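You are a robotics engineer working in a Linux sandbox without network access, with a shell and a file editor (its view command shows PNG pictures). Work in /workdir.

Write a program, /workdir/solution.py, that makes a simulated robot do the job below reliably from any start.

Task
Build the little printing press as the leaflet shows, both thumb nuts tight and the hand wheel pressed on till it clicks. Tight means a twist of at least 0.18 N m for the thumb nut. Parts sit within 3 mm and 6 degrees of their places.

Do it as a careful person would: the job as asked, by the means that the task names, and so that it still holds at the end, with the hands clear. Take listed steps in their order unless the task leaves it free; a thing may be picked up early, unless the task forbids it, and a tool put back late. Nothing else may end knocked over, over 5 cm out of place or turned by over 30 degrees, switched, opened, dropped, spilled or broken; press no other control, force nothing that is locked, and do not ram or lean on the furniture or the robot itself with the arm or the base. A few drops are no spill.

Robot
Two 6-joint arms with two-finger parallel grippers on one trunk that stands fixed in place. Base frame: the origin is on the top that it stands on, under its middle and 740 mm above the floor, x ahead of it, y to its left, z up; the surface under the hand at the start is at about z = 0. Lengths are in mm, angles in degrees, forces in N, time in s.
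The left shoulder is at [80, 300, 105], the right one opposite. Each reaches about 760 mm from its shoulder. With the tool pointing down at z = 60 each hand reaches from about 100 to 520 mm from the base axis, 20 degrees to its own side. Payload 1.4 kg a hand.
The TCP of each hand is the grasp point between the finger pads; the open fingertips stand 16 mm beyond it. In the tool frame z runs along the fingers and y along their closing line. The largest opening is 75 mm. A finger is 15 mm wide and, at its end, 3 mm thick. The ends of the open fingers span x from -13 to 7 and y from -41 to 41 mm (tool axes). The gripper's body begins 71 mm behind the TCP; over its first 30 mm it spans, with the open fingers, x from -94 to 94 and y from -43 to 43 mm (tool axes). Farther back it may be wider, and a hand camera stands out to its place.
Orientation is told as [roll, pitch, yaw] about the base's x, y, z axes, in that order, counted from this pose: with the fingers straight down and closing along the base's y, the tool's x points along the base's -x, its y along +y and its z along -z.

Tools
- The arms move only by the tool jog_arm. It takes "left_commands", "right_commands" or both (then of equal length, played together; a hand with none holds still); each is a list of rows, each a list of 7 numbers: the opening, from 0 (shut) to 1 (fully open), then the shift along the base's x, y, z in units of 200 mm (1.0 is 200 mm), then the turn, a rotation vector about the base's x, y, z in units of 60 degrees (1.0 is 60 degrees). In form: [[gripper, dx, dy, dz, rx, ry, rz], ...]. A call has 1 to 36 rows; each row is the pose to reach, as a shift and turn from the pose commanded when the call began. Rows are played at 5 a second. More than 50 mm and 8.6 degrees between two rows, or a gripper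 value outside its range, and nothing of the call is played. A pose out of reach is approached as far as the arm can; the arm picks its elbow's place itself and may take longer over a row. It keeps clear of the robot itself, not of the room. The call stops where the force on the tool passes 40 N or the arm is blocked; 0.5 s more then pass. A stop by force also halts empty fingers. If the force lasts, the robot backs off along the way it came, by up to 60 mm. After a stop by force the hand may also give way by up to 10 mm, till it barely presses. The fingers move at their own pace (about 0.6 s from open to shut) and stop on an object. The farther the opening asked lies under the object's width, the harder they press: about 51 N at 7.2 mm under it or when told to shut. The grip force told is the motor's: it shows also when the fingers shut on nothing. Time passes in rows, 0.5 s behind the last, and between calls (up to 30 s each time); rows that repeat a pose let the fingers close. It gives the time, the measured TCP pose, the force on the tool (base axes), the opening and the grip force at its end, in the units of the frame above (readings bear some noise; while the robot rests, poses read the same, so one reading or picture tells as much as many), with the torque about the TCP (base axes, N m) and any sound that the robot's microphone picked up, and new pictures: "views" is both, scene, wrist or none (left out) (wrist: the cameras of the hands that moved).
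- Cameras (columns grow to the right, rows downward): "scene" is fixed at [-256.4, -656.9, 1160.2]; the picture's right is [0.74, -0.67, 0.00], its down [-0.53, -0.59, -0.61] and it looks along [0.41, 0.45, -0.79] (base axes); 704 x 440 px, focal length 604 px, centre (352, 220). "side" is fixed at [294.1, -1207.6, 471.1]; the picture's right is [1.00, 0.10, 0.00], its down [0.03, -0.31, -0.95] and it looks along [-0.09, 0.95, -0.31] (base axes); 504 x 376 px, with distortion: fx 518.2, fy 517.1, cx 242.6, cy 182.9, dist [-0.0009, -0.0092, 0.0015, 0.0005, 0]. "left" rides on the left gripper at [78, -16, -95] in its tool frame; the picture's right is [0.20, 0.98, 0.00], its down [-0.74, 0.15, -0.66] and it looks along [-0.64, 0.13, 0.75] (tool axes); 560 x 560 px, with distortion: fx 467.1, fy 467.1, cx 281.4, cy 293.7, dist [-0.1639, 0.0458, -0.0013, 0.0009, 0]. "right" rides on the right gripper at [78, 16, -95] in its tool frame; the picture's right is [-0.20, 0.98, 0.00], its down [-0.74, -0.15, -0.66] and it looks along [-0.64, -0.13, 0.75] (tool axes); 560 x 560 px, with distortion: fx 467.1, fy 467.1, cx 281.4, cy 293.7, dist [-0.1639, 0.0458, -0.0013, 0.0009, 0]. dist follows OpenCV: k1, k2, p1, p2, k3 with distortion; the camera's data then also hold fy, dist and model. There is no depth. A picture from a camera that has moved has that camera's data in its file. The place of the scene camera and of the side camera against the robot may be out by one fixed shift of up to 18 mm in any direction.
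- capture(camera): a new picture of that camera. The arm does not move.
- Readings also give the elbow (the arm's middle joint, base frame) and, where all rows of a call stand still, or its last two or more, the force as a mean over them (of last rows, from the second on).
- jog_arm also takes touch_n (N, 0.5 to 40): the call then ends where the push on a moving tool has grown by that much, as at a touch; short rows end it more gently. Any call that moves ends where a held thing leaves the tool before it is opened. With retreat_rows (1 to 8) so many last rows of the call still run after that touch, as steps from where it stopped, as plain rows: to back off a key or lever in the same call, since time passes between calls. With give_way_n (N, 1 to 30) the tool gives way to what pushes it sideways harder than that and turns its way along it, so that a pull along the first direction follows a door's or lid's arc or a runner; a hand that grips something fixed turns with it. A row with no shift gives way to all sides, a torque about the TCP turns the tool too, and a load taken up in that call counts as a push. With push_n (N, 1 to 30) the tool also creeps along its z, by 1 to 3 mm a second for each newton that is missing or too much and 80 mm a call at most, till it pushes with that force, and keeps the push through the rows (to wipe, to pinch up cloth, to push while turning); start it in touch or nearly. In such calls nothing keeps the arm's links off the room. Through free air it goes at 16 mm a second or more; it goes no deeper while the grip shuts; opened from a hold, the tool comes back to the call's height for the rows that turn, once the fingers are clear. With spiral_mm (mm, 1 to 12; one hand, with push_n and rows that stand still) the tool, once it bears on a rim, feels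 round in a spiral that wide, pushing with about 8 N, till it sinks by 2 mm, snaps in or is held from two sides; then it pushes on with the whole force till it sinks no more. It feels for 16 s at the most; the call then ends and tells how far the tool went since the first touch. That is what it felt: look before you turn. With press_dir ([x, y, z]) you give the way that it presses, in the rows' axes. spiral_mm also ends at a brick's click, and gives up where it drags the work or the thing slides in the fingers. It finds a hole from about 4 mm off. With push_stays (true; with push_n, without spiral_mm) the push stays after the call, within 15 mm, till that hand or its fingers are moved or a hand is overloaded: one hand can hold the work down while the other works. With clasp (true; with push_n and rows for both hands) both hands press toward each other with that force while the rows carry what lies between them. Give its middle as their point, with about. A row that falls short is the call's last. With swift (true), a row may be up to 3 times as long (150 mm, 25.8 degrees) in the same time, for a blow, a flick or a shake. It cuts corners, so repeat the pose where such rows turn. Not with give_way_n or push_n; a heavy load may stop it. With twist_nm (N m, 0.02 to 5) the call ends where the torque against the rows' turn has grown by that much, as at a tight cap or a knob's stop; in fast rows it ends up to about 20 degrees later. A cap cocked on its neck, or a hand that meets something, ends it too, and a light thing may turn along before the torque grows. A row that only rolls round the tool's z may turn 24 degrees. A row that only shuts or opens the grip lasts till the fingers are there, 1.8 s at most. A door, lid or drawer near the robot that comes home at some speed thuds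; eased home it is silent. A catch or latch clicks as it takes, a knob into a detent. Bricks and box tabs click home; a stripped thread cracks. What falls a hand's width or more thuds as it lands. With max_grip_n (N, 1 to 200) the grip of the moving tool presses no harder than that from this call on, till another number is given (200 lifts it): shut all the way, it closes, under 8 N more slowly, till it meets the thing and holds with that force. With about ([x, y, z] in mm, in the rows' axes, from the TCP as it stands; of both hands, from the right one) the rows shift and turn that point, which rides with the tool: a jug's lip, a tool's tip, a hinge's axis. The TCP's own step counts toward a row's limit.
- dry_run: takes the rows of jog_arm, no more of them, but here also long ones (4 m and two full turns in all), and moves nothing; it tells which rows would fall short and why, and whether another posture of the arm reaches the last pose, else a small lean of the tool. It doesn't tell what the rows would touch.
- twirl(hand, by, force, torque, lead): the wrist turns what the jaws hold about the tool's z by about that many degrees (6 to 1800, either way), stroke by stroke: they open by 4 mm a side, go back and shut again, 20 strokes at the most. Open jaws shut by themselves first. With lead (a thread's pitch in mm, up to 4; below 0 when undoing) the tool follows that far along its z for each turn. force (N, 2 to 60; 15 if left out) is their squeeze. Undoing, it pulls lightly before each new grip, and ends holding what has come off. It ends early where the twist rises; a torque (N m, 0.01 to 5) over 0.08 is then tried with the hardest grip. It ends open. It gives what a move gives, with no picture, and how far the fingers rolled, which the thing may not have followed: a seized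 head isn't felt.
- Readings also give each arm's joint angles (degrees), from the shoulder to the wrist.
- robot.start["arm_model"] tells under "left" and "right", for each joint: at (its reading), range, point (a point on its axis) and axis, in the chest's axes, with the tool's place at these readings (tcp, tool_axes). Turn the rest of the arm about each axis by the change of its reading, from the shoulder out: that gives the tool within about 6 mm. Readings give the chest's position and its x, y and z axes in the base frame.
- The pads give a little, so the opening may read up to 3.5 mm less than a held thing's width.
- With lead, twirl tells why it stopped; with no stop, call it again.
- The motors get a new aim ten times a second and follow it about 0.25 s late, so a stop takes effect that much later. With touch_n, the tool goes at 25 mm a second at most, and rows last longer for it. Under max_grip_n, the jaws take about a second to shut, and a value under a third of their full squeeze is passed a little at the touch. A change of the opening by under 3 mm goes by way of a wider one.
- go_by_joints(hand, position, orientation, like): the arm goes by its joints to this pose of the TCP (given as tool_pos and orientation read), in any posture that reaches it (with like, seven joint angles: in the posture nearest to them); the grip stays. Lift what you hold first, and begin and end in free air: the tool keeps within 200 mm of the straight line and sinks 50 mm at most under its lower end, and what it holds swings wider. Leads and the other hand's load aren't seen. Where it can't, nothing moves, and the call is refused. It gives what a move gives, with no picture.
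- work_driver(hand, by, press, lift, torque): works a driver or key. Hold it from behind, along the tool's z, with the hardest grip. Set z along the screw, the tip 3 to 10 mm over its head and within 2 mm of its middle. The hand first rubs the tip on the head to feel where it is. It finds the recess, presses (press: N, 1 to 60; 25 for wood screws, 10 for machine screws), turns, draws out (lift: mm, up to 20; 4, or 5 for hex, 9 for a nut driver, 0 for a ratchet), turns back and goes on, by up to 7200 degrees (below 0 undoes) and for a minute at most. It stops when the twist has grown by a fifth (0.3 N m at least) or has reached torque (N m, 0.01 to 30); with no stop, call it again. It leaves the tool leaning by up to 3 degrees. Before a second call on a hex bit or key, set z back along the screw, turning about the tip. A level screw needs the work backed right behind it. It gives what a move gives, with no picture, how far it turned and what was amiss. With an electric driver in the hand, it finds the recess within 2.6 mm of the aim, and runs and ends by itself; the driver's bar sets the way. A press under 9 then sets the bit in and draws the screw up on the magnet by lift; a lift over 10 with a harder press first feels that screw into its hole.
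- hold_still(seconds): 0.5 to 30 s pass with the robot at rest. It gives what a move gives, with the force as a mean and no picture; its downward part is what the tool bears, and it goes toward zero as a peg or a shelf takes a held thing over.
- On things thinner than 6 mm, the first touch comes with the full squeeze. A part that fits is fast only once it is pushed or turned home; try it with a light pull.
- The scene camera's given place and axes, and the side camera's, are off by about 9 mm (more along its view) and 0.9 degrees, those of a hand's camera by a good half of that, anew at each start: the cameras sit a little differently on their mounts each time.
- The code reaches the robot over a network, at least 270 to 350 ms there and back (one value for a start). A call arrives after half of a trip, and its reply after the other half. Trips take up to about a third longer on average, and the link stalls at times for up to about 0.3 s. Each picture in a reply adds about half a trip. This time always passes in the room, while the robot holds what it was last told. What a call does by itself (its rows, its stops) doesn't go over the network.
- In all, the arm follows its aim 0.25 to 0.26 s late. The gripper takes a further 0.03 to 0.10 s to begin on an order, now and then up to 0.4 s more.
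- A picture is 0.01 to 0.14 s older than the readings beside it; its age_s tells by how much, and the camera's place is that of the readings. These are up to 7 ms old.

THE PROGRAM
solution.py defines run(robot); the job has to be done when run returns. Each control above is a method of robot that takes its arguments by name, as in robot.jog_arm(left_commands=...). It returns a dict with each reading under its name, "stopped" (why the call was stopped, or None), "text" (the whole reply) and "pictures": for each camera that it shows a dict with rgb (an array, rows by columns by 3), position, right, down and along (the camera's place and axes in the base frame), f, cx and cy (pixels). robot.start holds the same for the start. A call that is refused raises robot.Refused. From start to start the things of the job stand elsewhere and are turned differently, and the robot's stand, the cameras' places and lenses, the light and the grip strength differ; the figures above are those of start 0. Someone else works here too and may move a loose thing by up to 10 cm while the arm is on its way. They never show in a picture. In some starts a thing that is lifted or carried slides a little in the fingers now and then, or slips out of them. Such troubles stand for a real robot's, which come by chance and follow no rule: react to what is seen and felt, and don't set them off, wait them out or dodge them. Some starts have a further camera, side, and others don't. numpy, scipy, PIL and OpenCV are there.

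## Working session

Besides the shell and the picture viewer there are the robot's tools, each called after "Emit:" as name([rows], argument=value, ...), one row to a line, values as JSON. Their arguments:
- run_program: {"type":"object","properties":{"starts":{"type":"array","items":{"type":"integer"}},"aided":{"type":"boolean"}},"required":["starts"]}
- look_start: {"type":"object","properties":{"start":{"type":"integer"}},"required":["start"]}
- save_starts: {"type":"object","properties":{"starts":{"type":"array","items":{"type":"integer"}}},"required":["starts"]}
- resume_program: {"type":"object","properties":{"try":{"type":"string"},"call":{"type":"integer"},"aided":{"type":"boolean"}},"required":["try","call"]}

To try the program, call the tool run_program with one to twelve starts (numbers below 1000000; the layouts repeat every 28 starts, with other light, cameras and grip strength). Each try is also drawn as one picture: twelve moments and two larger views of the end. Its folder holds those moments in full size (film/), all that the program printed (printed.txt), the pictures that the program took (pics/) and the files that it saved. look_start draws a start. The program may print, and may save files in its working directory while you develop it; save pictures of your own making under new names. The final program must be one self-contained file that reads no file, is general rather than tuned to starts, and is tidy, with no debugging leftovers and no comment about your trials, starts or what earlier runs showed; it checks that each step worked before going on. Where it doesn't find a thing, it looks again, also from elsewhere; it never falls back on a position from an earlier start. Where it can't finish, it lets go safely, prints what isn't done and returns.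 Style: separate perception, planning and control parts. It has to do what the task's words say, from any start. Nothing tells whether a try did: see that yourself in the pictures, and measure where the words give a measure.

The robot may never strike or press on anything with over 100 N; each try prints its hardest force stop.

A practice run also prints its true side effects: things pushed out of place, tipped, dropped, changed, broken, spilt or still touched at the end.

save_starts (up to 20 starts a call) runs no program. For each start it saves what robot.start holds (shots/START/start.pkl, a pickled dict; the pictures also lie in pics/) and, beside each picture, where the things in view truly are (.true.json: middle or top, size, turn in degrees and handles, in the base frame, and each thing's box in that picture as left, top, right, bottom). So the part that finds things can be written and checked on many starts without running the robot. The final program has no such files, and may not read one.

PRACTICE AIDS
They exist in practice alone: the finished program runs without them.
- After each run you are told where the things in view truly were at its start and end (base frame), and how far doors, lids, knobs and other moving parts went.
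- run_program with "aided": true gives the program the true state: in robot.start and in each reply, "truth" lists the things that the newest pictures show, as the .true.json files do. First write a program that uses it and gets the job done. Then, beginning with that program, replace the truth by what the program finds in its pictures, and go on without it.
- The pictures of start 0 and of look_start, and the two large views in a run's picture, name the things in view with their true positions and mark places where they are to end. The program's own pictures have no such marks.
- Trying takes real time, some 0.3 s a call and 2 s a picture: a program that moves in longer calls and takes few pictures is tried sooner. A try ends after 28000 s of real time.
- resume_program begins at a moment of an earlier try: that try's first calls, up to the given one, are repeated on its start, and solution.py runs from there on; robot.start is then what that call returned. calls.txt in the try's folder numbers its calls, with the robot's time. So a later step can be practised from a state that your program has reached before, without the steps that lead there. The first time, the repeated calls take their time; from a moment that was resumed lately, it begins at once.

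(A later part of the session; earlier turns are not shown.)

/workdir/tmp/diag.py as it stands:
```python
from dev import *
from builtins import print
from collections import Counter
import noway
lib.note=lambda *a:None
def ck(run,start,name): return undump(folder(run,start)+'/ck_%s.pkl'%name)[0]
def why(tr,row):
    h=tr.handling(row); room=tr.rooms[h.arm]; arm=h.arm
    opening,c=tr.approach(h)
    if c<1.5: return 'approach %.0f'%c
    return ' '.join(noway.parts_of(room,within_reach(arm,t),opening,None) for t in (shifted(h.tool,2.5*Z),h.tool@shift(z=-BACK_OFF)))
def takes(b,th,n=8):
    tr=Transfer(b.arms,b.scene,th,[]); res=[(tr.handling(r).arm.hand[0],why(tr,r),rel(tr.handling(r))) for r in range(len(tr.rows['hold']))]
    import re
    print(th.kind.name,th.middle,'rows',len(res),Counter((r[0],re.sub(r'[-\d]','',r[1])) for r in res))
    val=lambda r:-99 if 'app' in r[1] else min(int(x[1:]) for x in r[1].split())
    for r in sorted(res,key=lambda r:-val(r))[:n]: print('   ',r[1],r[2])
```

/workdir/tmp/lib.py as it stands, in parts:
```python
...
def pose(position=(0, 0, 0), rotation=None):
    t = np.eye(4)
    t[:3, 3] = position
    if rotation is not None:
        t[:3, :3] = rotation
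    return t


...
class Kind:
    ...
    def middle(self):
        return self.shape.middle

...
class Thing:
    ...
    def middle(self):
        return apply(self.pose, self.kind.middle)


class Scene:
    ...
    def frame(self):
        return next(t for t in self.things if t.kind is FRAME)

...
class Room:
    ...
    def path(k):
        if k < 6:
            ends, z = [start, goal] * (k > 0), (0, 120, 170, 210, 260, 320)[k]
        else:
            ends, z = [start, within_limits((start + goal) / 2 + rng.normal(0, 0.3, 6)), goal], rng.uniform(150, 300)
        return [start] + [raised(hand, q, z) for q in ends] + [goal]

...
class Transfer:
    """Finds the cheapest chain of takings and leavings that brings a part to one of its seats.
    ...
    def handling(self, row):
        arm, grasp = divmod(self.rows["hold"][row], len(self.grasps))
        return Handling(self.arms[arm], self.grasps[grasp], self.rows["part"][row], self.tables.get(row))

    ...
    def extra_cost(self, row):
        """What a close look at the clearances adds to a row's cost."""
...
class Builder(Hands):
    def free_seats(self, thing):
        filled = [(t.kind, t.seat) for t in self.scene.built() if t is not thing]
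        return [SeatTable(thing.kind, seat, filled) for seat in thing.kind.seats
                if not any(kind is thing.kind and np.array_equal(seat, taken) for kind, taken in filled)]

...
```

```bash
cd /workdir; cat src/p60_clearance.py; cat src/p10_kinematics.py
```

```text
# =============================================================================
# PLANNING: clearance, paths and viewpoints
# =============================================================================

FAR = 30.0
STUD_RADIUS = 3.0
ARM_GUARD = 34.0        # the robot itself keeps its arms this far apart
OWN_ARM_SCALE = 2.5     # how much more a distance from the own arm counts, being known exactly


class Obstacles:
    """Placed shapes to keep clear of, with the ground under them if a scene is given."""

    def __init__(self, pieces, scene=None):
        self.scene, self.pieces = scene, [(shape, inverse(t)) for shape, t in pieces]
        corners = [apply(t, shape.corners) for shape, t in pieces]
        self.low = np.array([c.min(0) for c in corners]).reshape(-1, 3)
        self.high = np.array([c.max(0) for c in corners]).reshape(-1, 3)

    def from_points(self, points, limit=FAR):
        """The least distance of the points from any obstacle, up to a limit."""
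        low, high = points.min(0), points.max(0)
        if self.scene is not None and low[2] < limit + BOARD_TOP:
            beside = np.maximum(-self.scene.inside_board(points), points[:, 2] - BOARD_TOP)
            limit = min(limit, low[2], beside.min())
        for k in np.flatnonzero(np.maximum(self.low - high, low - self.high).max(1) < max(limit, 0)):
            shape, into = self.pieces[k]
            local = apply(into, points)
            local = local[np.maximum(shape.low - local, local - shape.high).max(1) < max(limit, 0)]
            if len(local):
                limit = min(limit, shape.distances(local).min())
        return float(limit)

    def from_pieces(self, pieces, limit=FAR):
        """The same for placed shapes; one with a coarse skin keeps a little more distance."""
        for shape, t in pieces:
            slack, middle = max(0.0, 0.6 * shape.grain - STUD_RADIUS), t[:3, :3] @ shape.middle + t[:3, 3]
            reach = shape.radius + max(limit + slack, 0)
            if (np.maximum(self.low - middle, middle - self.high).max(1) < reach).any() or middle[2] < reach + BOARD_TOP:
                limit = self.from_points(apply(t, shape.skin), limit + slack) - slack
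        return limit

    def crowd(self, points, margin):
        """Which of the points lie within a margin of any obstacle."""
        near = points[:, 2] < BOARD_TOP + margin
        for (shape, into), low, high in zip(self.pieces, self.low, self.high):
            close = np.maximum(low - points, points - high).max(1) < margin
            if close.any():
                near[close] |= shape.distances(apply(into, points[close])).min(1) < margin
        return near

    def hide(self, eye, points):
        hidden = np.zeros(len(points), bool)
        for shape, into in self.pieces:
            hidden |= shape.hides(apply(into, eye), apply(into, points), 0.0)
        return hidden


UPPER_ARM = Obstacles([(UPPER_ARM_GUARD, np.eye(4))])


def arm_pieces(arm, q):
    """The placed shapes of a whole arm."""
    links = arm.calibration.links(q)
    pieces = [(ARM_LINKS[k], links[k]) for k in ARM_LINKS]
    tool = links[-1] @ pose(TCP_OFFSET)
    return pieces + hand_pieces(tool, arm.opening) + load_pieces(tool, arm.carried) + [(ARM_FOOT, arm.foot)]


class Room:
    """What one arm has to keep clear of: the scene, the other arm and its own shoulder."""

    def __init__(self, arm, scene, without=(), other_q=None):
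        self.arm = arm
        self.things = Obstacles(scene.obstacles(without))
        self.opaque = Obstacles(scene.obstacles(without) + [(ARM_FOOT, arm.foot)])
        self.obstacles = Obstacles(scene.obstacles(without) + scene.bounds + [(FOOT_GUARD, arm.foot)], scene)
        self.other_arm = Obstacles(arm_pieces(arm.other, arm.other.q if other_q is None else other_q))

    def hides(self, eye, points):
        return self.opaque.hide(eye, points) | self.other_arm.hide(eye, points)

    def clearance(self, q, opening, load=None, limit=FAR):
        """The least distance of the arm, its hand and a load from anything."""
        if joint_margin(q) < 0.5:
            return -FAR
        links = self.arm.calibration.links(q)
        tool, balls = links[-1] @ pose(TCP_OFFSET), np.vstack([apply(links[k], ARM_BALLS[k]) for k in ARM_BALLS])
        limit = self.things.from_points(apply(links[1], UPPER_ARM_BALLS), limit + ARM_BALL_RADIUS) - ARM_BALL_RADIUS
        for obstacles, guard in ((self.obstacles, 0.0), (self.other_arm, ARM_GUARD)):
            limit = obstacles.from_points(balls, limit + guard + ARM_BALL_RADIUS) - ARM_BALL_RADIUS
            limit = obstacles.from_pieces(hand_pieces(tool, opening), limit) - guard
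            limit = obstacles.from_pieces(load_pieces(tool, load), limit)
        return min(limit, OWN_ARM_SCALE * (self.own_clearance(q, opening, load) - 2.5))

    def own_clearance(self, q, opening, load):
        """The hand's distance from the space that the robot guards around its upper arm, by the readings."""
        links = link_poses(self.arm.hand, q)
        tool = inverse(links[1]) @ links[-1] @ pose(TCP_OFFSET)
        camera = apply(tool @ self.arm.calibration.nominal_mount, [-CAMERA_DEPTH * Z])
        limit = UPPER_ARM.from_points(camera, FAR + CAMERA_RADIUS) - CAMERA_RADIUS
        return UPPER_ARM.from_pieces(hand_pieces(tool, opening)[1:] + load_pieces(tool, load), min(limit, FAR / 2))

    def passable(self, path, opening, load, margin):
        """Whether a path keeps the margin, or near its ends as much of it as they have."""
        ends = np.array([self.clearance(q, opening, load, margin) for q in (path[0], path[-1])])
        steps, lengths = resample(self.arm.hand, path, 14.0)
        for k in np.argsort(np.abs(np.arange(len(steps)) % 4 - 1.5), kind="stable"):
            needed = min(margin, *(ends - 1 + margin / 100 * np.array([lengths[k], lengths[-1] - lengths[k]])))
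            if self.clearance(steps[k], opening, load, margin) < needed:
                return False
        return True


def sweep(hand, a, b):
    """Roughly how far the farthest point of the hand travels between two postures."""
    distance, angle = gap(forward(hand, a), forward(hand, b))
    return distance + 2.2 * angle


def resample(hand, path, stride):
    """Postures along a path, about a stride apart, and the way covered up to each."""
    steps, lengths = [path[0]], [0.0]
    for a, b in zip(path, path[1:]):
        length = sweep(hand, a, (a + b) / 2) + sweep(hand, (a + b) / 2, b)
        count = int(length / stride) + 1
        steps += [a + (b - a) * k / count for k in range(1, count + 1)]
        lengths += list(lengths[-1] + length * np.arange(1, count + 1) / count)
    return np.array(steps), np.array(lengths)


def within_limits(q, margin=4.0):
    return np.clip(q, JOINT_LIMITS[0] + np.radians(margin), JOINT_LIMITS[1] - np.radians(margin))


def raised(hand, q, height):
    """The posture with the tool lifted to a height; it leans and draws in as far as it has to."""
    tool = forward(hand, q)
    inward = np.r_[unit((arm_base(hand) - tool[:3, 3])[:2]), 0]
    for draw in range(0, 300, 25):
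        higher = backward(hand, pose(max(0.0, height - tool[2, 3]) * Z + draw * inward) @ tool)
        if not np.isnan(higher).any() and joint_margin(within_limits(higher)) > 1:
            return within_limits(higher)
    return q


def eased(arm, tool, point, leans):
    """A tool pose that leans outward about one of its points by the first of some angles that the wrist allows."""
    pivot = pose(apply(tool, point))
    axis = np.cross((pivot - arm.foot)[:3, 3], Z)
    tools = (pivot @ turn(axis, lean) @ inverse(pivot) @ tool for lean in leans)
    return next((t for t in tools if joint_margin(arm.calibration.joints(t)) > 2), tool)


def within_reach(arm, tool):
    """The posture for a tool pose; the tool leans outward about its TCP if the wrist demands it."""
    return within_limits(arm.calibration.joints(eased(arm, tool, (0, 0, 0), range(0, 30, 2))), 1.0)


def escape(room, q, opening, load):
    """Short steps from a cramped posture, each to where there is more room."""
    hand, rng = room.arm.hand, np.random.default_rng(0)
    way, best = [q], room.clearance(q, opening, load, 24)
    for moves in rng.uniform(-1, 1, (40, 12, 6)) * RADIANS * np.repeat([4, 1], 3):
        if best < 24:
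            steps = [backward(hand, displaced(forward(hand, way[-1]), move)) for move in moves]
            clearances = [room.clearance(step, opening, load, 24) for step in steps]
            if max(clearances) > best + 0.2:
                way, best = way + [steps[int(np.argmax(clearances))]], max(clearances)
    return way


def plan_path(room, start, goal, opening, load=None):
    """Postures that lead from start to goal without touching anything, or None."""
    if np.isnan(goal).any():
        return None
    if path := plain_path(room, start, goal, opening, load):
        return path
    first, last = (escape(room, q, opening, load) for q in (start, goal))
    path = plain_path(room, first[-1], last[-1], opening, load)
    return path and first[:-1] + path + last[-2::-1]


def plain_path(room, start, goal, opening, load):
    """A clear path that is straight, or raised, or raised and bent once; None if there is none."""
    hand, rng = room.arm.hand, np.random.default_rng(0)

    @lru_cache(maxsize=None)
    def path(k):
        if k < 6:
            ends, z = [start, goal] * (k > 0), (0, 120, 170, 210, 260, 320)[k]
        else:
            ends, z = [start, within_limits((start + goal) / 2 + rng.normal(0, 0.3, 6)), goal], rng.uniform(150, 300)
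        return [start] + [raised(hand, q, z) for q in ends] + [goal]

    options = ((path(k), margin) for margin, count in ((22, 6), (12, 16), (5, 50)) for k in range(count))
    return next((way for way, margin in options if room.passable(way, opening, load, margin)), None)


def reach_cost(arm, tools, most_lean=0.0):
    """For many tool poses at once: inf out of reach, else the more the nearer a joint is to its limit.

    Where the wrist would bend too far, the tool may lean outward by some degrees, at a cost.
    Poses near the arm's own foot cost more, as its readings are poor there.
    """
    q, into = arm.calibration.joints(tools), inverse(arm.calibration.base)
    lean = np.clip(np.degrees(q[..., WRIST] - JOINT_LIMITS[1, WRIST]) + 2.6, 0, most_lean)
    q[..., WRIST] -= np.radians(lean)
    margin = joint_margin(q)
    for corner in ((85, 0, -100), (-80, 0, -85)):
        points = apply(into, tools[..., :3, :3] @ corner + tools[..., :3, 3])
        cramped = (np.linalg.norm(points[..., :2] - arm_base(arm.hand)[:2], axis=-1) < 65) & (points[..., 2] < 160)
        margin = np.where(cramped, -1.0, margin)
    radius = np.linalg.norm(apply(into, tools[..., :3, 3])[..., :2] - arm_base(arm.hand)[:2], axis=-1)
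    return np.where(margin > 2.5, 5 / np.maximum(margin, 2.5) + 2 * lean + np.clip(14 - radius / 10, 0, 4), np.inf)


def shifted(tools, vectors):
    """Many poses, each moved by a vector."""
    moved = np.array(tools)
    moved[..., :3, 3] += vectors
    return moved


@lru_cache(maxsize=None)
def tool_orientations():
    leans = [np.eye(3)] + [turn(apply(turn(Z, a), X), lean)[:3, :3]
                           for lean in (12, 25, 38, 52) for a in range(0, 360, 30)]
    return np.array([lean @ turn(Z, yaw)[:3, :3] @ TOOL_DOWN for lean in leans for yaw in range(0, 360, 15)])


def plan_views(room, point, distances, direction=Z, shun=(), lowest=0.0, see=None):
    """Postures, the best first, from which the hand's camera shows a point clear of the fingers.

    The camera should lie toward direction from the point and away from the directions in shun;
    the TCP stays above lowest; most of the points in see must be in plain sight.
    """
    arm, mount = room.arm, room.arm.calibration.mount
    rotations = np.tile(tool_orientations(), (len(distances), 1, 1))
    ranges = np.repeat(distances, len(tool_orientations()))
    toward_camera = -rotations @ mount[:3, :3] @ unit((0, -0.24, 1))
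    tools = np.tile(np.eye(4), (len(rotations), 1, 1))
    tools[:, :3, :3], tools[:, :3, 3] = rotations, point + toward_camera * ranges[:, None] - rotations @ mount[:3, 3]
    postures = arm.calibration.joints(tools)
    cost = reach_cost(arm, tools) + 6 * (1 - toward_camera @ unit(direction)) + 2.5 * np.abs(np.log(ranges / distances[0]))
    cost += 0.25 * np.nan_to_num(np.abs(postures - arm.q).sum(1))
    for earlier in shun:
        cost += 4 * np.exp((toward_camera @ unit(earlier) - 1) / 0.12)
    cost[(tools[:, 2, 3] < lowest) | (toward_camera[:, 2] < 0.3)] = np.inf
    order = np.argsort(cost)[:np.isfinite(cost).sum()]
    for point in HAND_TIPS:
        order = order[~room.obstacles.crowd(tools[order, :3, :3] @ point + tools[order, :3, 3], 15)]
    in_sight = (k for k in order if see is None or room.hides(apply(tools[k], mount[:3, 3]), see).mean() < 0.3)
    for k in itertools.islice(in_sight, 300):
        if all(room.clearance(postures[k], opening, arm.carried, 16) > 15 for opening in (MAX_OPENING, arm.opening)):
            yield postures[k], float(cost[k])
# =============================================================================
# Kinematics
# =============================================================================

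SIDES = {"left": 1, "right": -1}
LINKS = np.array([[0, 0, 0], [20, 0, 0], [0, 0, 264], [-60, 0, 245], [0, 0, 74], [0, 0, 0]], float)
JOINT_AXES = np.array([Z, Y, Y, Y, X, Z])
SPINS = np.cross(np.eye(3), JOINT_AXES[:, None])
JOINT_LIMITS = np.radians([[-140, -88, 2, -88, -88, -118], [140, 118, 175, 88, 88, 118]])
WRIST = 3
TCP_OFFSET = np.array([44.0, 0.0, 166.3])
LINK_MASSES = [(1, 1.5, (0, 0, 133)), (2, 1.0, (-71, 0, 163)), (3, 0.5, (0, 0, 55)), (4, 0.4, (0, 0, 35)),
               (5, 0.8, (5, 0, 79))]
TOOL_DOWN = np.diag([-1.0, 1.0, -1.0])
MAX_OPENING = 75.0
STIFFNESS = np.array([80, 80, 80, 10, 10, 10.0])     # of the joints, in N m per radian


def arm_base(hand):
    return np.array([59.9, 300.0 * SIDES[hand], 105.0])


def link_poses(hand, q):
    steps = np.tile(np.eye(4), (6, 1, 1))
    steps[:, :3, :3] += np.sin(q)[:, None, None] * SPINS + (1 - np.cos(q))[:, None, None] * (SPINS @ SPINS)
    steps[:, :3, 3] = LINKS
    steps[0, :3, 3] = arm_base(hand)
    return list(itertools.accumulate(steps, np.matmul))


def forward(hand, q):
    return link_poses(hand, q)[-1] @ pose(TCP_OFFSET)


def backward(hand, tool):
    """Joint angles (elbow up) for one tool pose or many; NaN where the arm is too short."""
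    r = tool[..., :3, :3]
    wrist = tool[..., :3, 3] - r @ TCP_OFFSET - arm_base(hand)
    swivel = np.arctan2(wrist[..., 1], wrist[..., 0])
    c, s = np.cos(swivel)[..., None], np.sin(swivel)[..., None]
    ahead, aside = c * r[..., 0, :] + s * r[..., 1, :], c * r[..., 1, :] - s * r[..., 0, :]
    pitch = (np.arctan2(ahead[..., 2], r[..., 2, 2]) + 0.5) % (2 * np.pi) - 0.5
    out = np.hypot(wrist[..., 0], wrist[..., 1]) - LINKS[1, 0] - LINKS[4, 2] * np.sin(pitch)
    up = wrist[..., 2] - LINKS[4, 2] * np.cos(pitch)
    upper, lower = LINKS[2, 2], np.linalg.norm(LINKS[3])
    cosine = (out ** 2 + up ** 2 - upper ** 2 - lower ** 2) / (2 * upper * lower)
    bend = np.arccos(np.where(np.abs(cosine) < 1, cosine, np.nan))
    shoulder = np.arctan2(out, up) - np.arctan2(lower * np.sin(bend), upper + lower * np.cos(bend))
    elbow = bend + np.arctan2(-LINKS[3, 0], LINKS[3, 2])
    return np.stack([swivel, shoulder, elbow, pitch - shoulder - elbow,
                     -np.arcsin(np.clip(aside[..., 2], -1, 1)), np.arctan2(aside[..., 0], aside[..., 1])], -1)


def joint_margin(q):
    """Degrees left to the nearest joint limit; a nearly straight elbow counts as one."""
    margin = np.degrees(np.minimum(q - JOINT_LIMITS[0], JOINT_LIMITS[1] - q))
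    margin[..., 2] = np.minimum(margin[..., 2], (np.degrees(q[..., 2]) - 22) / 2)
    return np.nan_to_num(margin.min(-1), nan=-99.0)


def gravity_torques(links):
    torques = np.zeros(6)
    for link, mass, centre in LINK_MASSES:
        point = apply(links[link], centre)
        for j in range(1, link + 1):
            lever, axis = (point - links[j][:3, 3]) / 1000, links[j][:3, :3] @ JOINT_AXES[j]
            torques[j] += 9.81 * mass * (lever[0] * axis[1] - lever[1] * axis[0])
    return torques


def thrust(links, point, force):
    """How far the joints have to be commanded past their places to push with a force (N) at a point."""
    levers = [np.cross(link[:3, :3] @ axis, point - link[:3, 3]) / 1000 for link, axis in zip(links, JOINT_AXES)]
    return np.array(levers) @ force / STIFFNESS


def read_pose(reply, hand):
    turned = Rotation.from_euler("xyz", reply[hand + "_orientation"], degrees=True).as_matrix()
    return pose(reply[hand + "_tool_pos"], turned @ TOOL_DOWN)


def camera_mount(start, hand):
    """The nominal pose of a hand's camera in its tool frame."""
    return inverse(read_pose(start, hand)) @ Picture(start["pictures"][hand]).pose
```

```bash
cd /workdir; for s in 197 198 203 204 205 207 213 215 219 222; do echo == $s; grep -E '!!|CRASH|PRINT (The|Stop)|NOWAY|END' runs/036_start$s/dev.txt | cut -c1-330; done
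```

```text
== 197
[816 276/2720s]   !! the hand wheel does not click
[879 298/2898s] PRINT The press is built.
[882 298/2904s] END brass[-1.0,-0.2,-0.5]/-1/0 white[0.0,-0.2,-0.5]/0/0 brass[-1.0,0.2,0.5]/0/0 white[-0.0,0.2,-0.5]/0/0 steel[-1.0,-0.0,0.0]/0/90 black[-0.0,0.2,0.0]/-0/90 bed[-1.0,-1.0,0.2]/0/0 felt [1.0,1.0,0.2]/-1/0 bridg[0.0,0.0,0.1]/-1/0 thumb[-0.6,-0.2,0.2]/0/0 thumb[-0.4,0.2,0.2]/0/0 hand [0.4,0.3,0.0]/26/90
== 198
[897 284/2896s] PRINT The press is built.
[899 284/2900s] END brass[-0.6,-0.3,0.5]/0/0 white[-0.4,0.5,-0.5]/0/0 brass[-0.4,0.5,0.5]/0/0 white[-0.6,-0.3,-0.5]/0/0 steel[-2.0,0.3,0.0]/0/90 black[-0.8,0.7,0.0]/-1/90 bed[0.0,0.0,0.2]/1/0 felt [1.0,-0.1,0.2]/0/0 bridg[0.1,1.0,0.1]/0/0 thumb[-0.4,0.5,0.2]/0/0 thumb[-0.4,0.7,0.2]/0/0 hand [-0.9,-0.3,0.0]/-1/90
== 203
[267 265/1357s] NOWAY left [-133.    7.  119.   85.   25.   24.] [-68. 241.  91.] -> [127.  17. 126.  84. -29.   9.] [-72. 332.  81.]
[267 265/1357s]   !! the left arm has no clear way
[267 270/1367s] NOWAY left [-133.    7.  119.   85.   25.   24.] [-68. 241.  91.] -> [125.  17. 127.  84. -28.  23.] [-76. 331.  83.]
[267 270/1367s]   !! the left arm has no clear way
[267 277/1386s] NOWAY left [-133.    7.  119.   85.   25.   24.] [-68. 241.  91.] -> [124.  15. 128.  85. -27.  37.] [-80. 330.  84.]
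[267 277/1386s]   !! the left arm has no clear way
[559 556/2229s]   !! the black roller is not in its place
[1051 648/3530s] PRINT The press is built.
[1053 648/3534s] END brass[0.1,0.6,0.5]/-1/0 white[0.1,0.6,-0.5]/0/0 brass[-0.1,-0.6,0.5]/-1/0 white[0.1,0.4,-0.5]/0/0 steel[0.0,0.0,0.0]/-1/90 black[1.2,-0.3,0.0]/0/90 bed[1.2,0.8,0.2]/0/0 felt [1.0,-0.2,0.2]/-1/0 bridg[-0.2,-1.0,0.1]/0/0 thumb[0.4,-0.1,0.2]/0/0 thumb[-0.4,0.1,0.2]/0/0 hand [1.1,0.3,0.0]/0/90
== 204
[825 237/2707s] PRINT The press is built.
[827 237/2710s] END brass[0.9,-0.3,0.5]/0/0 white[0.9,-0.3,-0.5]/0/0 brass[0.5,0.5,0.5]/0/0 white[0.5,0.5,-0.5]/0/0 steel[0.6,0.8,0.0]/0/90 black[-0.6,-0.3,0.0]/1/90 bed[-0.3,1.4,0.2]/0/0 felt [-0.3,1.4,0.2]/0/0 bridg[-0.0,0.0,0.1]/0/0 thumb[0.1,0.3,0.2]/0/0 thumb[0.5,0.5,0.2]/0/0 hand [-0.3,-0.7,0.0]/0/90
== 205
[148 125/841s]   !! the left arm stopped: left hand out of reach, approached as far as the arm can
[797 287/2633s] PRINT The press is built.
[799 287/2637s] END brass[0.2,-1.1,0.5]/0/0 white[0.2,-1.1,-0.5]/0/0 brass[0.5,-0.2,0.5]/0/0 white[0.5,-0.2,-0.5]/0/0 steel[0.9,-0.3,0.0]/0/90 black[1.4,-0.7,0.0]/1/90 bed[0.0,0.0,0.2]/0/0 felt [-0.3,-0.9,0.2]/-1/0 bridg[-0.3,-0.9,0.1]/0/0 thumb[0.4,0.0,0.2]/0/0 thumb[0.3,-1.3,0.2]/0/0 hand [1.3,-0.7,0.0]/0/90
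== 207
[745 233/2348s] PRINT The press is built.
[747 234/2352s] END brass[-0.2,0.3,0.5]/0/0 white[-0.3,0.5,-0.5]/0/0 brass[-0.3,0.5,0.5]/0/0 white[-0.2,0.3,-0.5]/0/0 steel[-1.4,0.3,0.0]/0/90 black[0.3,0.5,0.0]/0/90 bed[0.3,1.4,0.2]/0/0 felt [0.0,0.0,0.2]/0/0 bridg[-0.8,-0.5,0.1]/0/0 thumb[0.0,0.2,0.2]/0/0 thumb[-0.5,0.6,0.2]/0/0 hand [0.3,0.8,0.0]/1/90
== 213
[923 275/2930s] PRINT The press is built.
[925 275/2934s] END white[0.1,0.2,-0.5]/0/0 brass[0.0,1.2,0.5]/0/0 white[0.9,-0.1,-0.5]/0/0 steel[-0.1,1.0,0.0]/0/90 black[1.0,-0.2,0.0]/1/90 bed[-1.1,1.9,0.2]/0/0 felt [0.9,1.1,0.2]/0/0 bridg[1.0,0.1,0.1]/0/0 thumb[0.6,0.2,0.2]/0/0 thumb[0.4,0.9,0.2]/0/0 hand [1.6,-0.7,0.0]/0/90
== 215
[806 299/2839s] PRINT The press is built.
[808 299/2844s] END brass[-0.4,0.2,0.5]/0/0 white[0.6,-0.1,-0.5]/0/0 white[0.4,-0.2,-0.5]/0/0 steel[-0.3,-1.0,0.0]/0/90 black[0.2,-0.7,0.0]/-1/90 bed[-1.2,-0.7,0.2]/0/0 felt [-0.3,-1.0,0.2]/1/0 bridg[-0.3,-1.0,0.1]/1/0 thumb[0.2,0.3,0.2]/0/0 thumb[-0.2,-0.3,0.2]/0/0 hand [-0.1,-0.3,0.0]/0/90
== 219
[886 247/2747s] PRINT The press is built.
[888 247/2751s] END brass[0.1,-0.4,0.5]/0/0 white[-0.6,0.9,-0.5]/0/0 brass[-0.4,-0.6,0.5]/0/0 white[-0.4,-0.6,-0.5]/0/0 steel[0.0,0.0,0.0]/0/90 black[0.4,0.1,0.0]/-1/90 bed[-1.0,0.3,0.2]/-1/0 felt [-0.3,-1.0,0.2]/0/0 bridg[-0.3,-1.0,0.1]/0/0 thumb[-0.1,-0.5,0.2]/0/0 thumb[-0.1,-0.5,0.2]/0/0 hand [0.1,-0.6,0.0]/2/90
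== 222
[816 255/2585s] PRINT The press is built.
[818 255/2589s] END brass[0.8,0.9,-0.5]/0/0 white[0.9,0.3,-0.5]/0/0 brass[0.9,0.3,0.5]/-1/0 white[1.3,0.0,-0.5]/0/0 steel[0.0,0.0,0.0]/-1/90 black[-0.0,-0.5,0.0]/-1/90 bed[1.4,-0.3,0.2]/-1/0 felt [1.4,-0.3,0.2]/0/0 bridg[-0.6,0.8,0.1]/0/0 thumb[0.2,-0.9,0.2]/0/0 thumb[0.4,0.1,0.2]/0/0 hand [0.3,-0.1,0.0]/0/90
```

```bash
cd /workdir; export OMP_NUM_THREADS=1; cut -c1-230 runs/036_start199/dev.txt | head -60 | tail -42; ls runs/036_start199 | head -20; cat > tmp/g1.py <<'E'
import sys; sys.path.insert(0,'/workdir/tmp')
from diag import *
from builtins import print
for s,name in ((199,'brass0'),(212,'brass0')):
    b=ck('036',s,name)
    print(s,'frame',b.scene.frame.pose[:3,3].round(0),np.degrees(np.arctan2(b.scene.frame.pose[1,0],b.scene.frame.pose[0,0])).round(0))
    for t in b.scene.things: print('  ',t.kind.name,t.middle.round(0),t.seat is not None)
    th=[t for t in b.scene.things if t.kind is BRASS and t.seat is None][0]
    print(th.pose.round(2))
    takes(b,th)
    tr=Transfer(b.arms,b.scene,th,b.free_seats(th))
    rows=[r for r in range(len(tr.rows['hold'])) if tr.rows['station'][r]==1]
    print('seat rows',len(rows),[(tr.handling(r).arm.hand[0],round(tr.extra_cost(r),1)) for r in rows if np.isfinite(tr.extra_cost(r))][:20])
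E
python3 tmp/g1.py
```

```text
[71 74/487s] CK stock call 71
[71 74/487s] BEGIN brass0
[75 76/506s]  p32 examine brass bearing 2 0.7 584 [-0.1  0.1  0.1  0.5  0.8  0.1]
[75 79/522s]  p32 plan ['l tcp[454. 119.  27.] lean7 w28 q[-27.  42.  70.  67.   5.  54.] g[-2.  0. 21.]', 'l tcp[189.   2.  27.] lean8 w28 q[-65.  21. 102.  53.  -1.  -6.] g[-2.  0. 21.]', 'r tcp[185.  -3.  26.] lean30 w19 q[ 70.
[79 80/533s]  p33 pregrasp 0.84 373 [-0.1 -0.2 -0.  -0.5 -0.  -0.1]
[90 80/541s]  p33 closed 26.8 28 [-0.9  0.6 -1.4  0.3  0.2  0. ]
[93 80/547s]  p34 in hand 0.77 249 [ 0.1 -0.1 -0.4  0.1 -0.2  0.2] 26.8
[93 81/549s]  p34 plan ['l tcp[189.   3.  25.] lean7 w28 q[-65.  21. 102.  53.  -1.  -6.] g[-3.  0. 19.]', 'r tcp[186.  -2.  27.] lean23 w19 q[ 68.   4. 122.  35.  13.  35.] g[-0.  5. 21.]', 'r tcp[268. 155.  51.] lean23 w19 q[66.
[95 81/555s]  p35 in hand 0.82 253 [ 0.2 -0.1 -0.4  0.1  0.1  0. ] 26.8
[108 84/586s]  p37 examine brass bearing 2 0.76 635 [ 0.2  0.2 -0.7  0.3 -0.2 -0.2]
[108 84/586s]  p37 plan ['r tcp[187.  -2.  27.] lean23 w19 q[ 68.   4. 122.  35.  13.  35.] g[-0.  5. 21.]', 'r tcp[268. 155.  51.] lean23 w19 q[66. 40. 67. 52.  5. 15.] g[-0.  5. 21.]']
[111 84/591s]  p38 pregrasp 0.68 344 [ 0.6 -0.1 -0.3 -0.3 -0.3  1.2]
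[116 84/595s]  p38 closed 18.3 19 [-0.7 -0.1  0.  -0.1  0.1  0.2]
[119 85/602s]  p39 in hand 0.75 218 [ 0.1  0.1 -0.6  0.2  0.2  0.3] 18.3
[119 85/602s]  p39 plan ['r tcp[268. 154.  50.] lean23 w19 q[66. 39. 67. 52.  5. 15.] g[-0.  5. 20.]']
[121 85/610s]  p40 in hand 0.75 219 [-0.  -0.1 -0.1  0.  -0.1  0.2] 18.3
[121 85/611s]  p40 frame 0.69 532 [-0.5 -0.1 -0.1 -0.  -0.1 -0.2]
[127 86/620s]  p41 in hand 0.73 217 [ 0.   0.   0.1 -0.1  0.3 -0.3] 18.3
[127 86/620s]  p41 frame 0.68 518 [-0.5 -0.1  0.1 -0.1 -0.1 -0.2]
[130 86/628s]  p41 tap [0. 0. 0.] 4.2 -7.2 [-0.9  0.1  0. ]
[131 86/634s]  p41 release 17.95 [-1.2 -0.5  0. ]
[140 89/658s]  p43 examine brass bearing 2 0.79 378 [ 0.2  0.2  0.2 -0.1  0.1  0.2]
[140 89/658s]  p43 sits [ 0.  -0.3  0.2] 0.17
[140 89/658s] DONE brass0 [0.4 0.7 0.4] rss 406
[140 89/659s] CK brass0 call 140
[140 89/659s] BEGIN brass1
[144 97/691s]  p45 examine brass bearing 2 0.19 696 [-0.4 -0.4  0.5 -0.   0.9 -0.4]
[157 101/723s]  p50 spot [133.6 344.6  16. ] 0 [('brass bearing', np.float64(0.75)), ('thumb nut', np.float64(0.0))]
[163 104/738s]  p52 examine brass bearing 2 0.68 594 [-0.3 -0.8  0.4 -1.3  0.6  0.5]
[163 118/783s]  p52 plan None
[167 123/807s]  p54 examine steel roller 2 0.59 384 [ 0.   0.2 -0.1 -0.3 -1.4 -0.1]
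[167 127/820s]  p54 plan ['l tcp[246. 302.  32.] lean5 w32 q[-17. -18. 142.  55.  -3.  72.] g[  1.   0. -10.]', 'l tcp[284. 291.  32.] lean0 w32 q[ -8.   3. 124.  57.  -1.  21.] g[  1.   0. -10.]']
[170 128/828s]  p55 pregrasp 0.74 212 [-0.2 -0.1  0.3  0.2 -0.   0. ]
[175 128/832s]  p55 closed 31.3 32 [ 0.1 -0.2 -0.2 -0.  -0.1 -0.2]
[178 129/840s]  p56 in hand 0.6 168 [-0.5 -0.1 -0.1 -0.1 -1.6  0.2] 31.3
[178 129/841s]  p56 plan ['l tcp[239. 421.  32.] lean2 w32 q[ 20.  -9. 135.  58.  -2.  79.] g[  1.   0. -10.]']
[180 130/847s]  p57 in hand 0.62 167 [ 0.4 -0.2 -1.6  0.6  3.  -0.4] 31.3
[191 137/883s]  p59 examine brass bearing 2 0.59 573 [ 0.  -0.2  0.5  0.5 -0.2 -0.1]
[191 150/923s]  p59 plan None
[191 150/923s]   !! the hands find no way to move the brass bearing
[191 150/923s] PRINT Setback with the brass bearing: the hands find no way to move the brass bearing.
[195 151/939s]  p61 examine frame 2 0.69 1629 [-0.2 -0.1 -0.4 -0.1 -0.  -0.1]
P
calls.txt
ck_brass0.pkl
ck_stock.pkl
dev.txt
film
film.png
log.pkl
pics
printed.txt
solution.pyTraceback (most recent call last):
  File "/workdir/tmp/g1.py", line 5, in <module>
    b=ck('036',s,name)
  File "/workdir/tmp/diag.py", line 6, in ck
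    def ck(run,start,name): return undump(folder(run,start)+'/ck_%s.pkl'%name)[0]
                                          ~~~~~~^^^^^^^^^^^
  File "/workdir/tmp/dev.py", line 59, in folder
    return glob.glob('/workdir/runs/%03d_start%s'%(run,'*' if start is None else start))[0]
                     ~~~~~~~~~~~~~~~~~~~~~~~~~~~~^~~~~~~~~~~~~~~~~~~~~~~~~~~~~~~~~~~~~~
TypeError: %d format: a real number is required, not str
```

```bash
cd /workdir; export OMP_NUM_THREADS=1; sed -i "s/ck('036'/ck(36/" tmp/g1.py; python3 tmp/g1.py; grep STOCK runs/036_start199/dev.txt | cut -c1-600
```

```text
199 frame [306. 128.   6.] 140.0
   frame [306. 128.  73.] False
   bridge [ 425. -235.   18.] False
   felt pad [395. 355.  17.] False
   hand wheel [ 301. -281.   33.] False
   thumb nut [ 206. -217.   14.] False
   thumb nut [ 391. -107.   14.] False
   brass bearing [271. 158.  42.] True
   brass bearing [160. 295.  16.] False
   bed [395. 495.  23.] False
   black roller [ 247. -110.   21.] False
   steel roller [247. 300.  22.] False
   white bearing [178.  81.  26.] False
   white bearing [ 309. -241.   26.] False
[[ -0.16  -0.92  -0.36 163.73]
 [  0.99  -0.17  -0.01 294.68]
 [ -0.05  -0.36   0.93   5.21]
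 [  0.     0.     0.     1.  ]]
brass bearing [159.59 294.59  15.88] rows 39 Counter({('l', 's s'): 28, ('r', 'o o'): 4, ('l', 'approach '): 3, ('l', 's b'): 2, ('r', 'approach '): 2})
    s-45 b6 l tcp[161. 293.  26.] lean26 w30 q[-19.   4. 135.  70.  -6.  -4.] g[-3. -5. 20.]
    o-54 o-34 r tcp[161. 290.  25.] lean29 w33 q[ 82.  57.  44.  52. -10. -52.] g[ 6.  3. 19.]
    o-57 o-59 r tcp[155. 289.  23.] lean42 w33 q[89. 54. 54. 38. 26.  5.] g[-5.  3. 20.]
    o-62 o-52 r tcp[158. 288.  23.] lean39 w28 q[ 85.  46.  67.  27.   6. -24.] g[-7.  0. 18.]
    o-64 o-58 r tcp[158. 289.  23.] lean33 w28 q[ 86.  54.  50.  43.  10. -23.] g[-6.  0. 19.]
    s-67 b-21 l tcp[160. 290.  25.] lean35 w33 q[-40.   8. 136.  70. -17.  -2.] g[-5. -3. 20.]
    s-94 s-94 l tcp[156. 294.  26.] lean16 w30 q[ 15. -51. 156.  64.   7. -26.] g[-0.  0. 22.]
    approach -9 l tcp[163. 296.  26.] lean32 w19 q[  4.  10. 134.  71.   6.  -3.] g[ 0. -6. 20.]
seat rows 61 [('l', 2.8), ('l', 3.0), ('l', 2.6), ('l', 1.8), ('l', 1.9), ('l', 2.0), ('l', 2.3), ('l', 2.7), ('l', 2.7), ('l', 3.1), ('l', 2.6), ('l', 1.8), ('l', 2.6), ('l', 2.0), ('l', 2.1), ('l', 2.4), ('l', 2.4), ('l', 2.7), ('l', 2.8), ('l', 2.9)]
212 frame [174. 193.   6.] 179.0
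   frame [174. 194.  73.] False
   bridge [ 425. -135.   18.] False
   felt pad [395. 455.  17.] False
   hand wheel [ 301. -181.   33.] False
   thumb nut [363. 191.  14.] False
   brass bearing [220. 193.  41.] True
   brass bearing [188. 466.  17.] False
   bed [385. 628.  22.] False
   black roller [247. -10.  22.] False
   steel roller [247. 400.  22.] False
   white bearing [411. 266.  26.] False
   white bearing [202.  32.  26.] False
   thumb nut [275. 246.  14.] False
[[  0.63  -0.78   0.01 187.96]
 [  0.78   0.63  -0.01 466.27]
 [  0.     0.01   1.     5.89]
 [  0.     0.     0.     1.  ]]
brass bearing [188.03 466.21  17.34] rows 106 Counter({('l', 'h u'): 59, ('l', 'h h'): 27, ('l', 'approach '): 10, ('l', 'h j'): 5, ('l', 'h s'): 5})
    h8 u30 l tcp[186. 468.  28.] lean7 w19 q[ 42.  -5. 131.  57.   9.  80.] g[-0.  2. 22.]
    h8 u30 l tcp[187. 467.  28.] lean0 w19 q[ 36.  -4. 131.  57.   2.  74.] g[-0.  1. 22.]
    h8 u30 l tcp[188. 466.  28.] lean8 w19 q[ 31.  -1. 130.  57.  -6.  69.] g[-0.  0. 22.]
    h8 u30 l tcp[186. 467.  28.] lean7 w30 q[ 43.  -4. 130.  53.   8.  51.] g[-1.  2. 22.]
    h8 u30 l tcp[187. 466.  28.] lean0 w30 q[ 39.   1. 127.  57.   2.  47.] g[-1.  1. 22.]
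    h8 u30 l tcp[188. 466.  28.] lean8 w30 q[ 35.   6. 123.  61.  -4.  43.] g[-0.  0. 22.]
    h8 u30 l tcp[186. 465.  28.] lean7 w33 q[ 45.  -3. 130.  51.   5.  23.] g[-2.  1. 22.]
    h8 u30 l tcp[187. 466.  28.] lean0 w33 q[ 43.   3. 124.  57.   2.  21.] g[-1.  1. 22.]
seat rows 38 [('r', 2.2), ('r', 2.5)]
[71 74/487s] STOCK frame[ 0.2  0.4 -0.   0.5] bridg[1.1 1.2 0.  0.1] felt [0.2 0.8 0.7 0.9] hand [ 0.3  0.6 -0.   0. ] thumb[-0.   0.2  0.1  4.9] thumb[ 0.5 -0.   0.2  2. ] brass[ 0.8  1.3 -0.3  1. ] brass[ 0.1  0.9  0.  21.2] bed[ 0.2  1.1 -0.6  4.4] black[ 0.6  0.6 -0.7  0. ] steel[ 1.1  1.  -0.3  0.5] white[0.7 0.8 0.1 0.7] white[0.5 1.  0.4 0.7]
```

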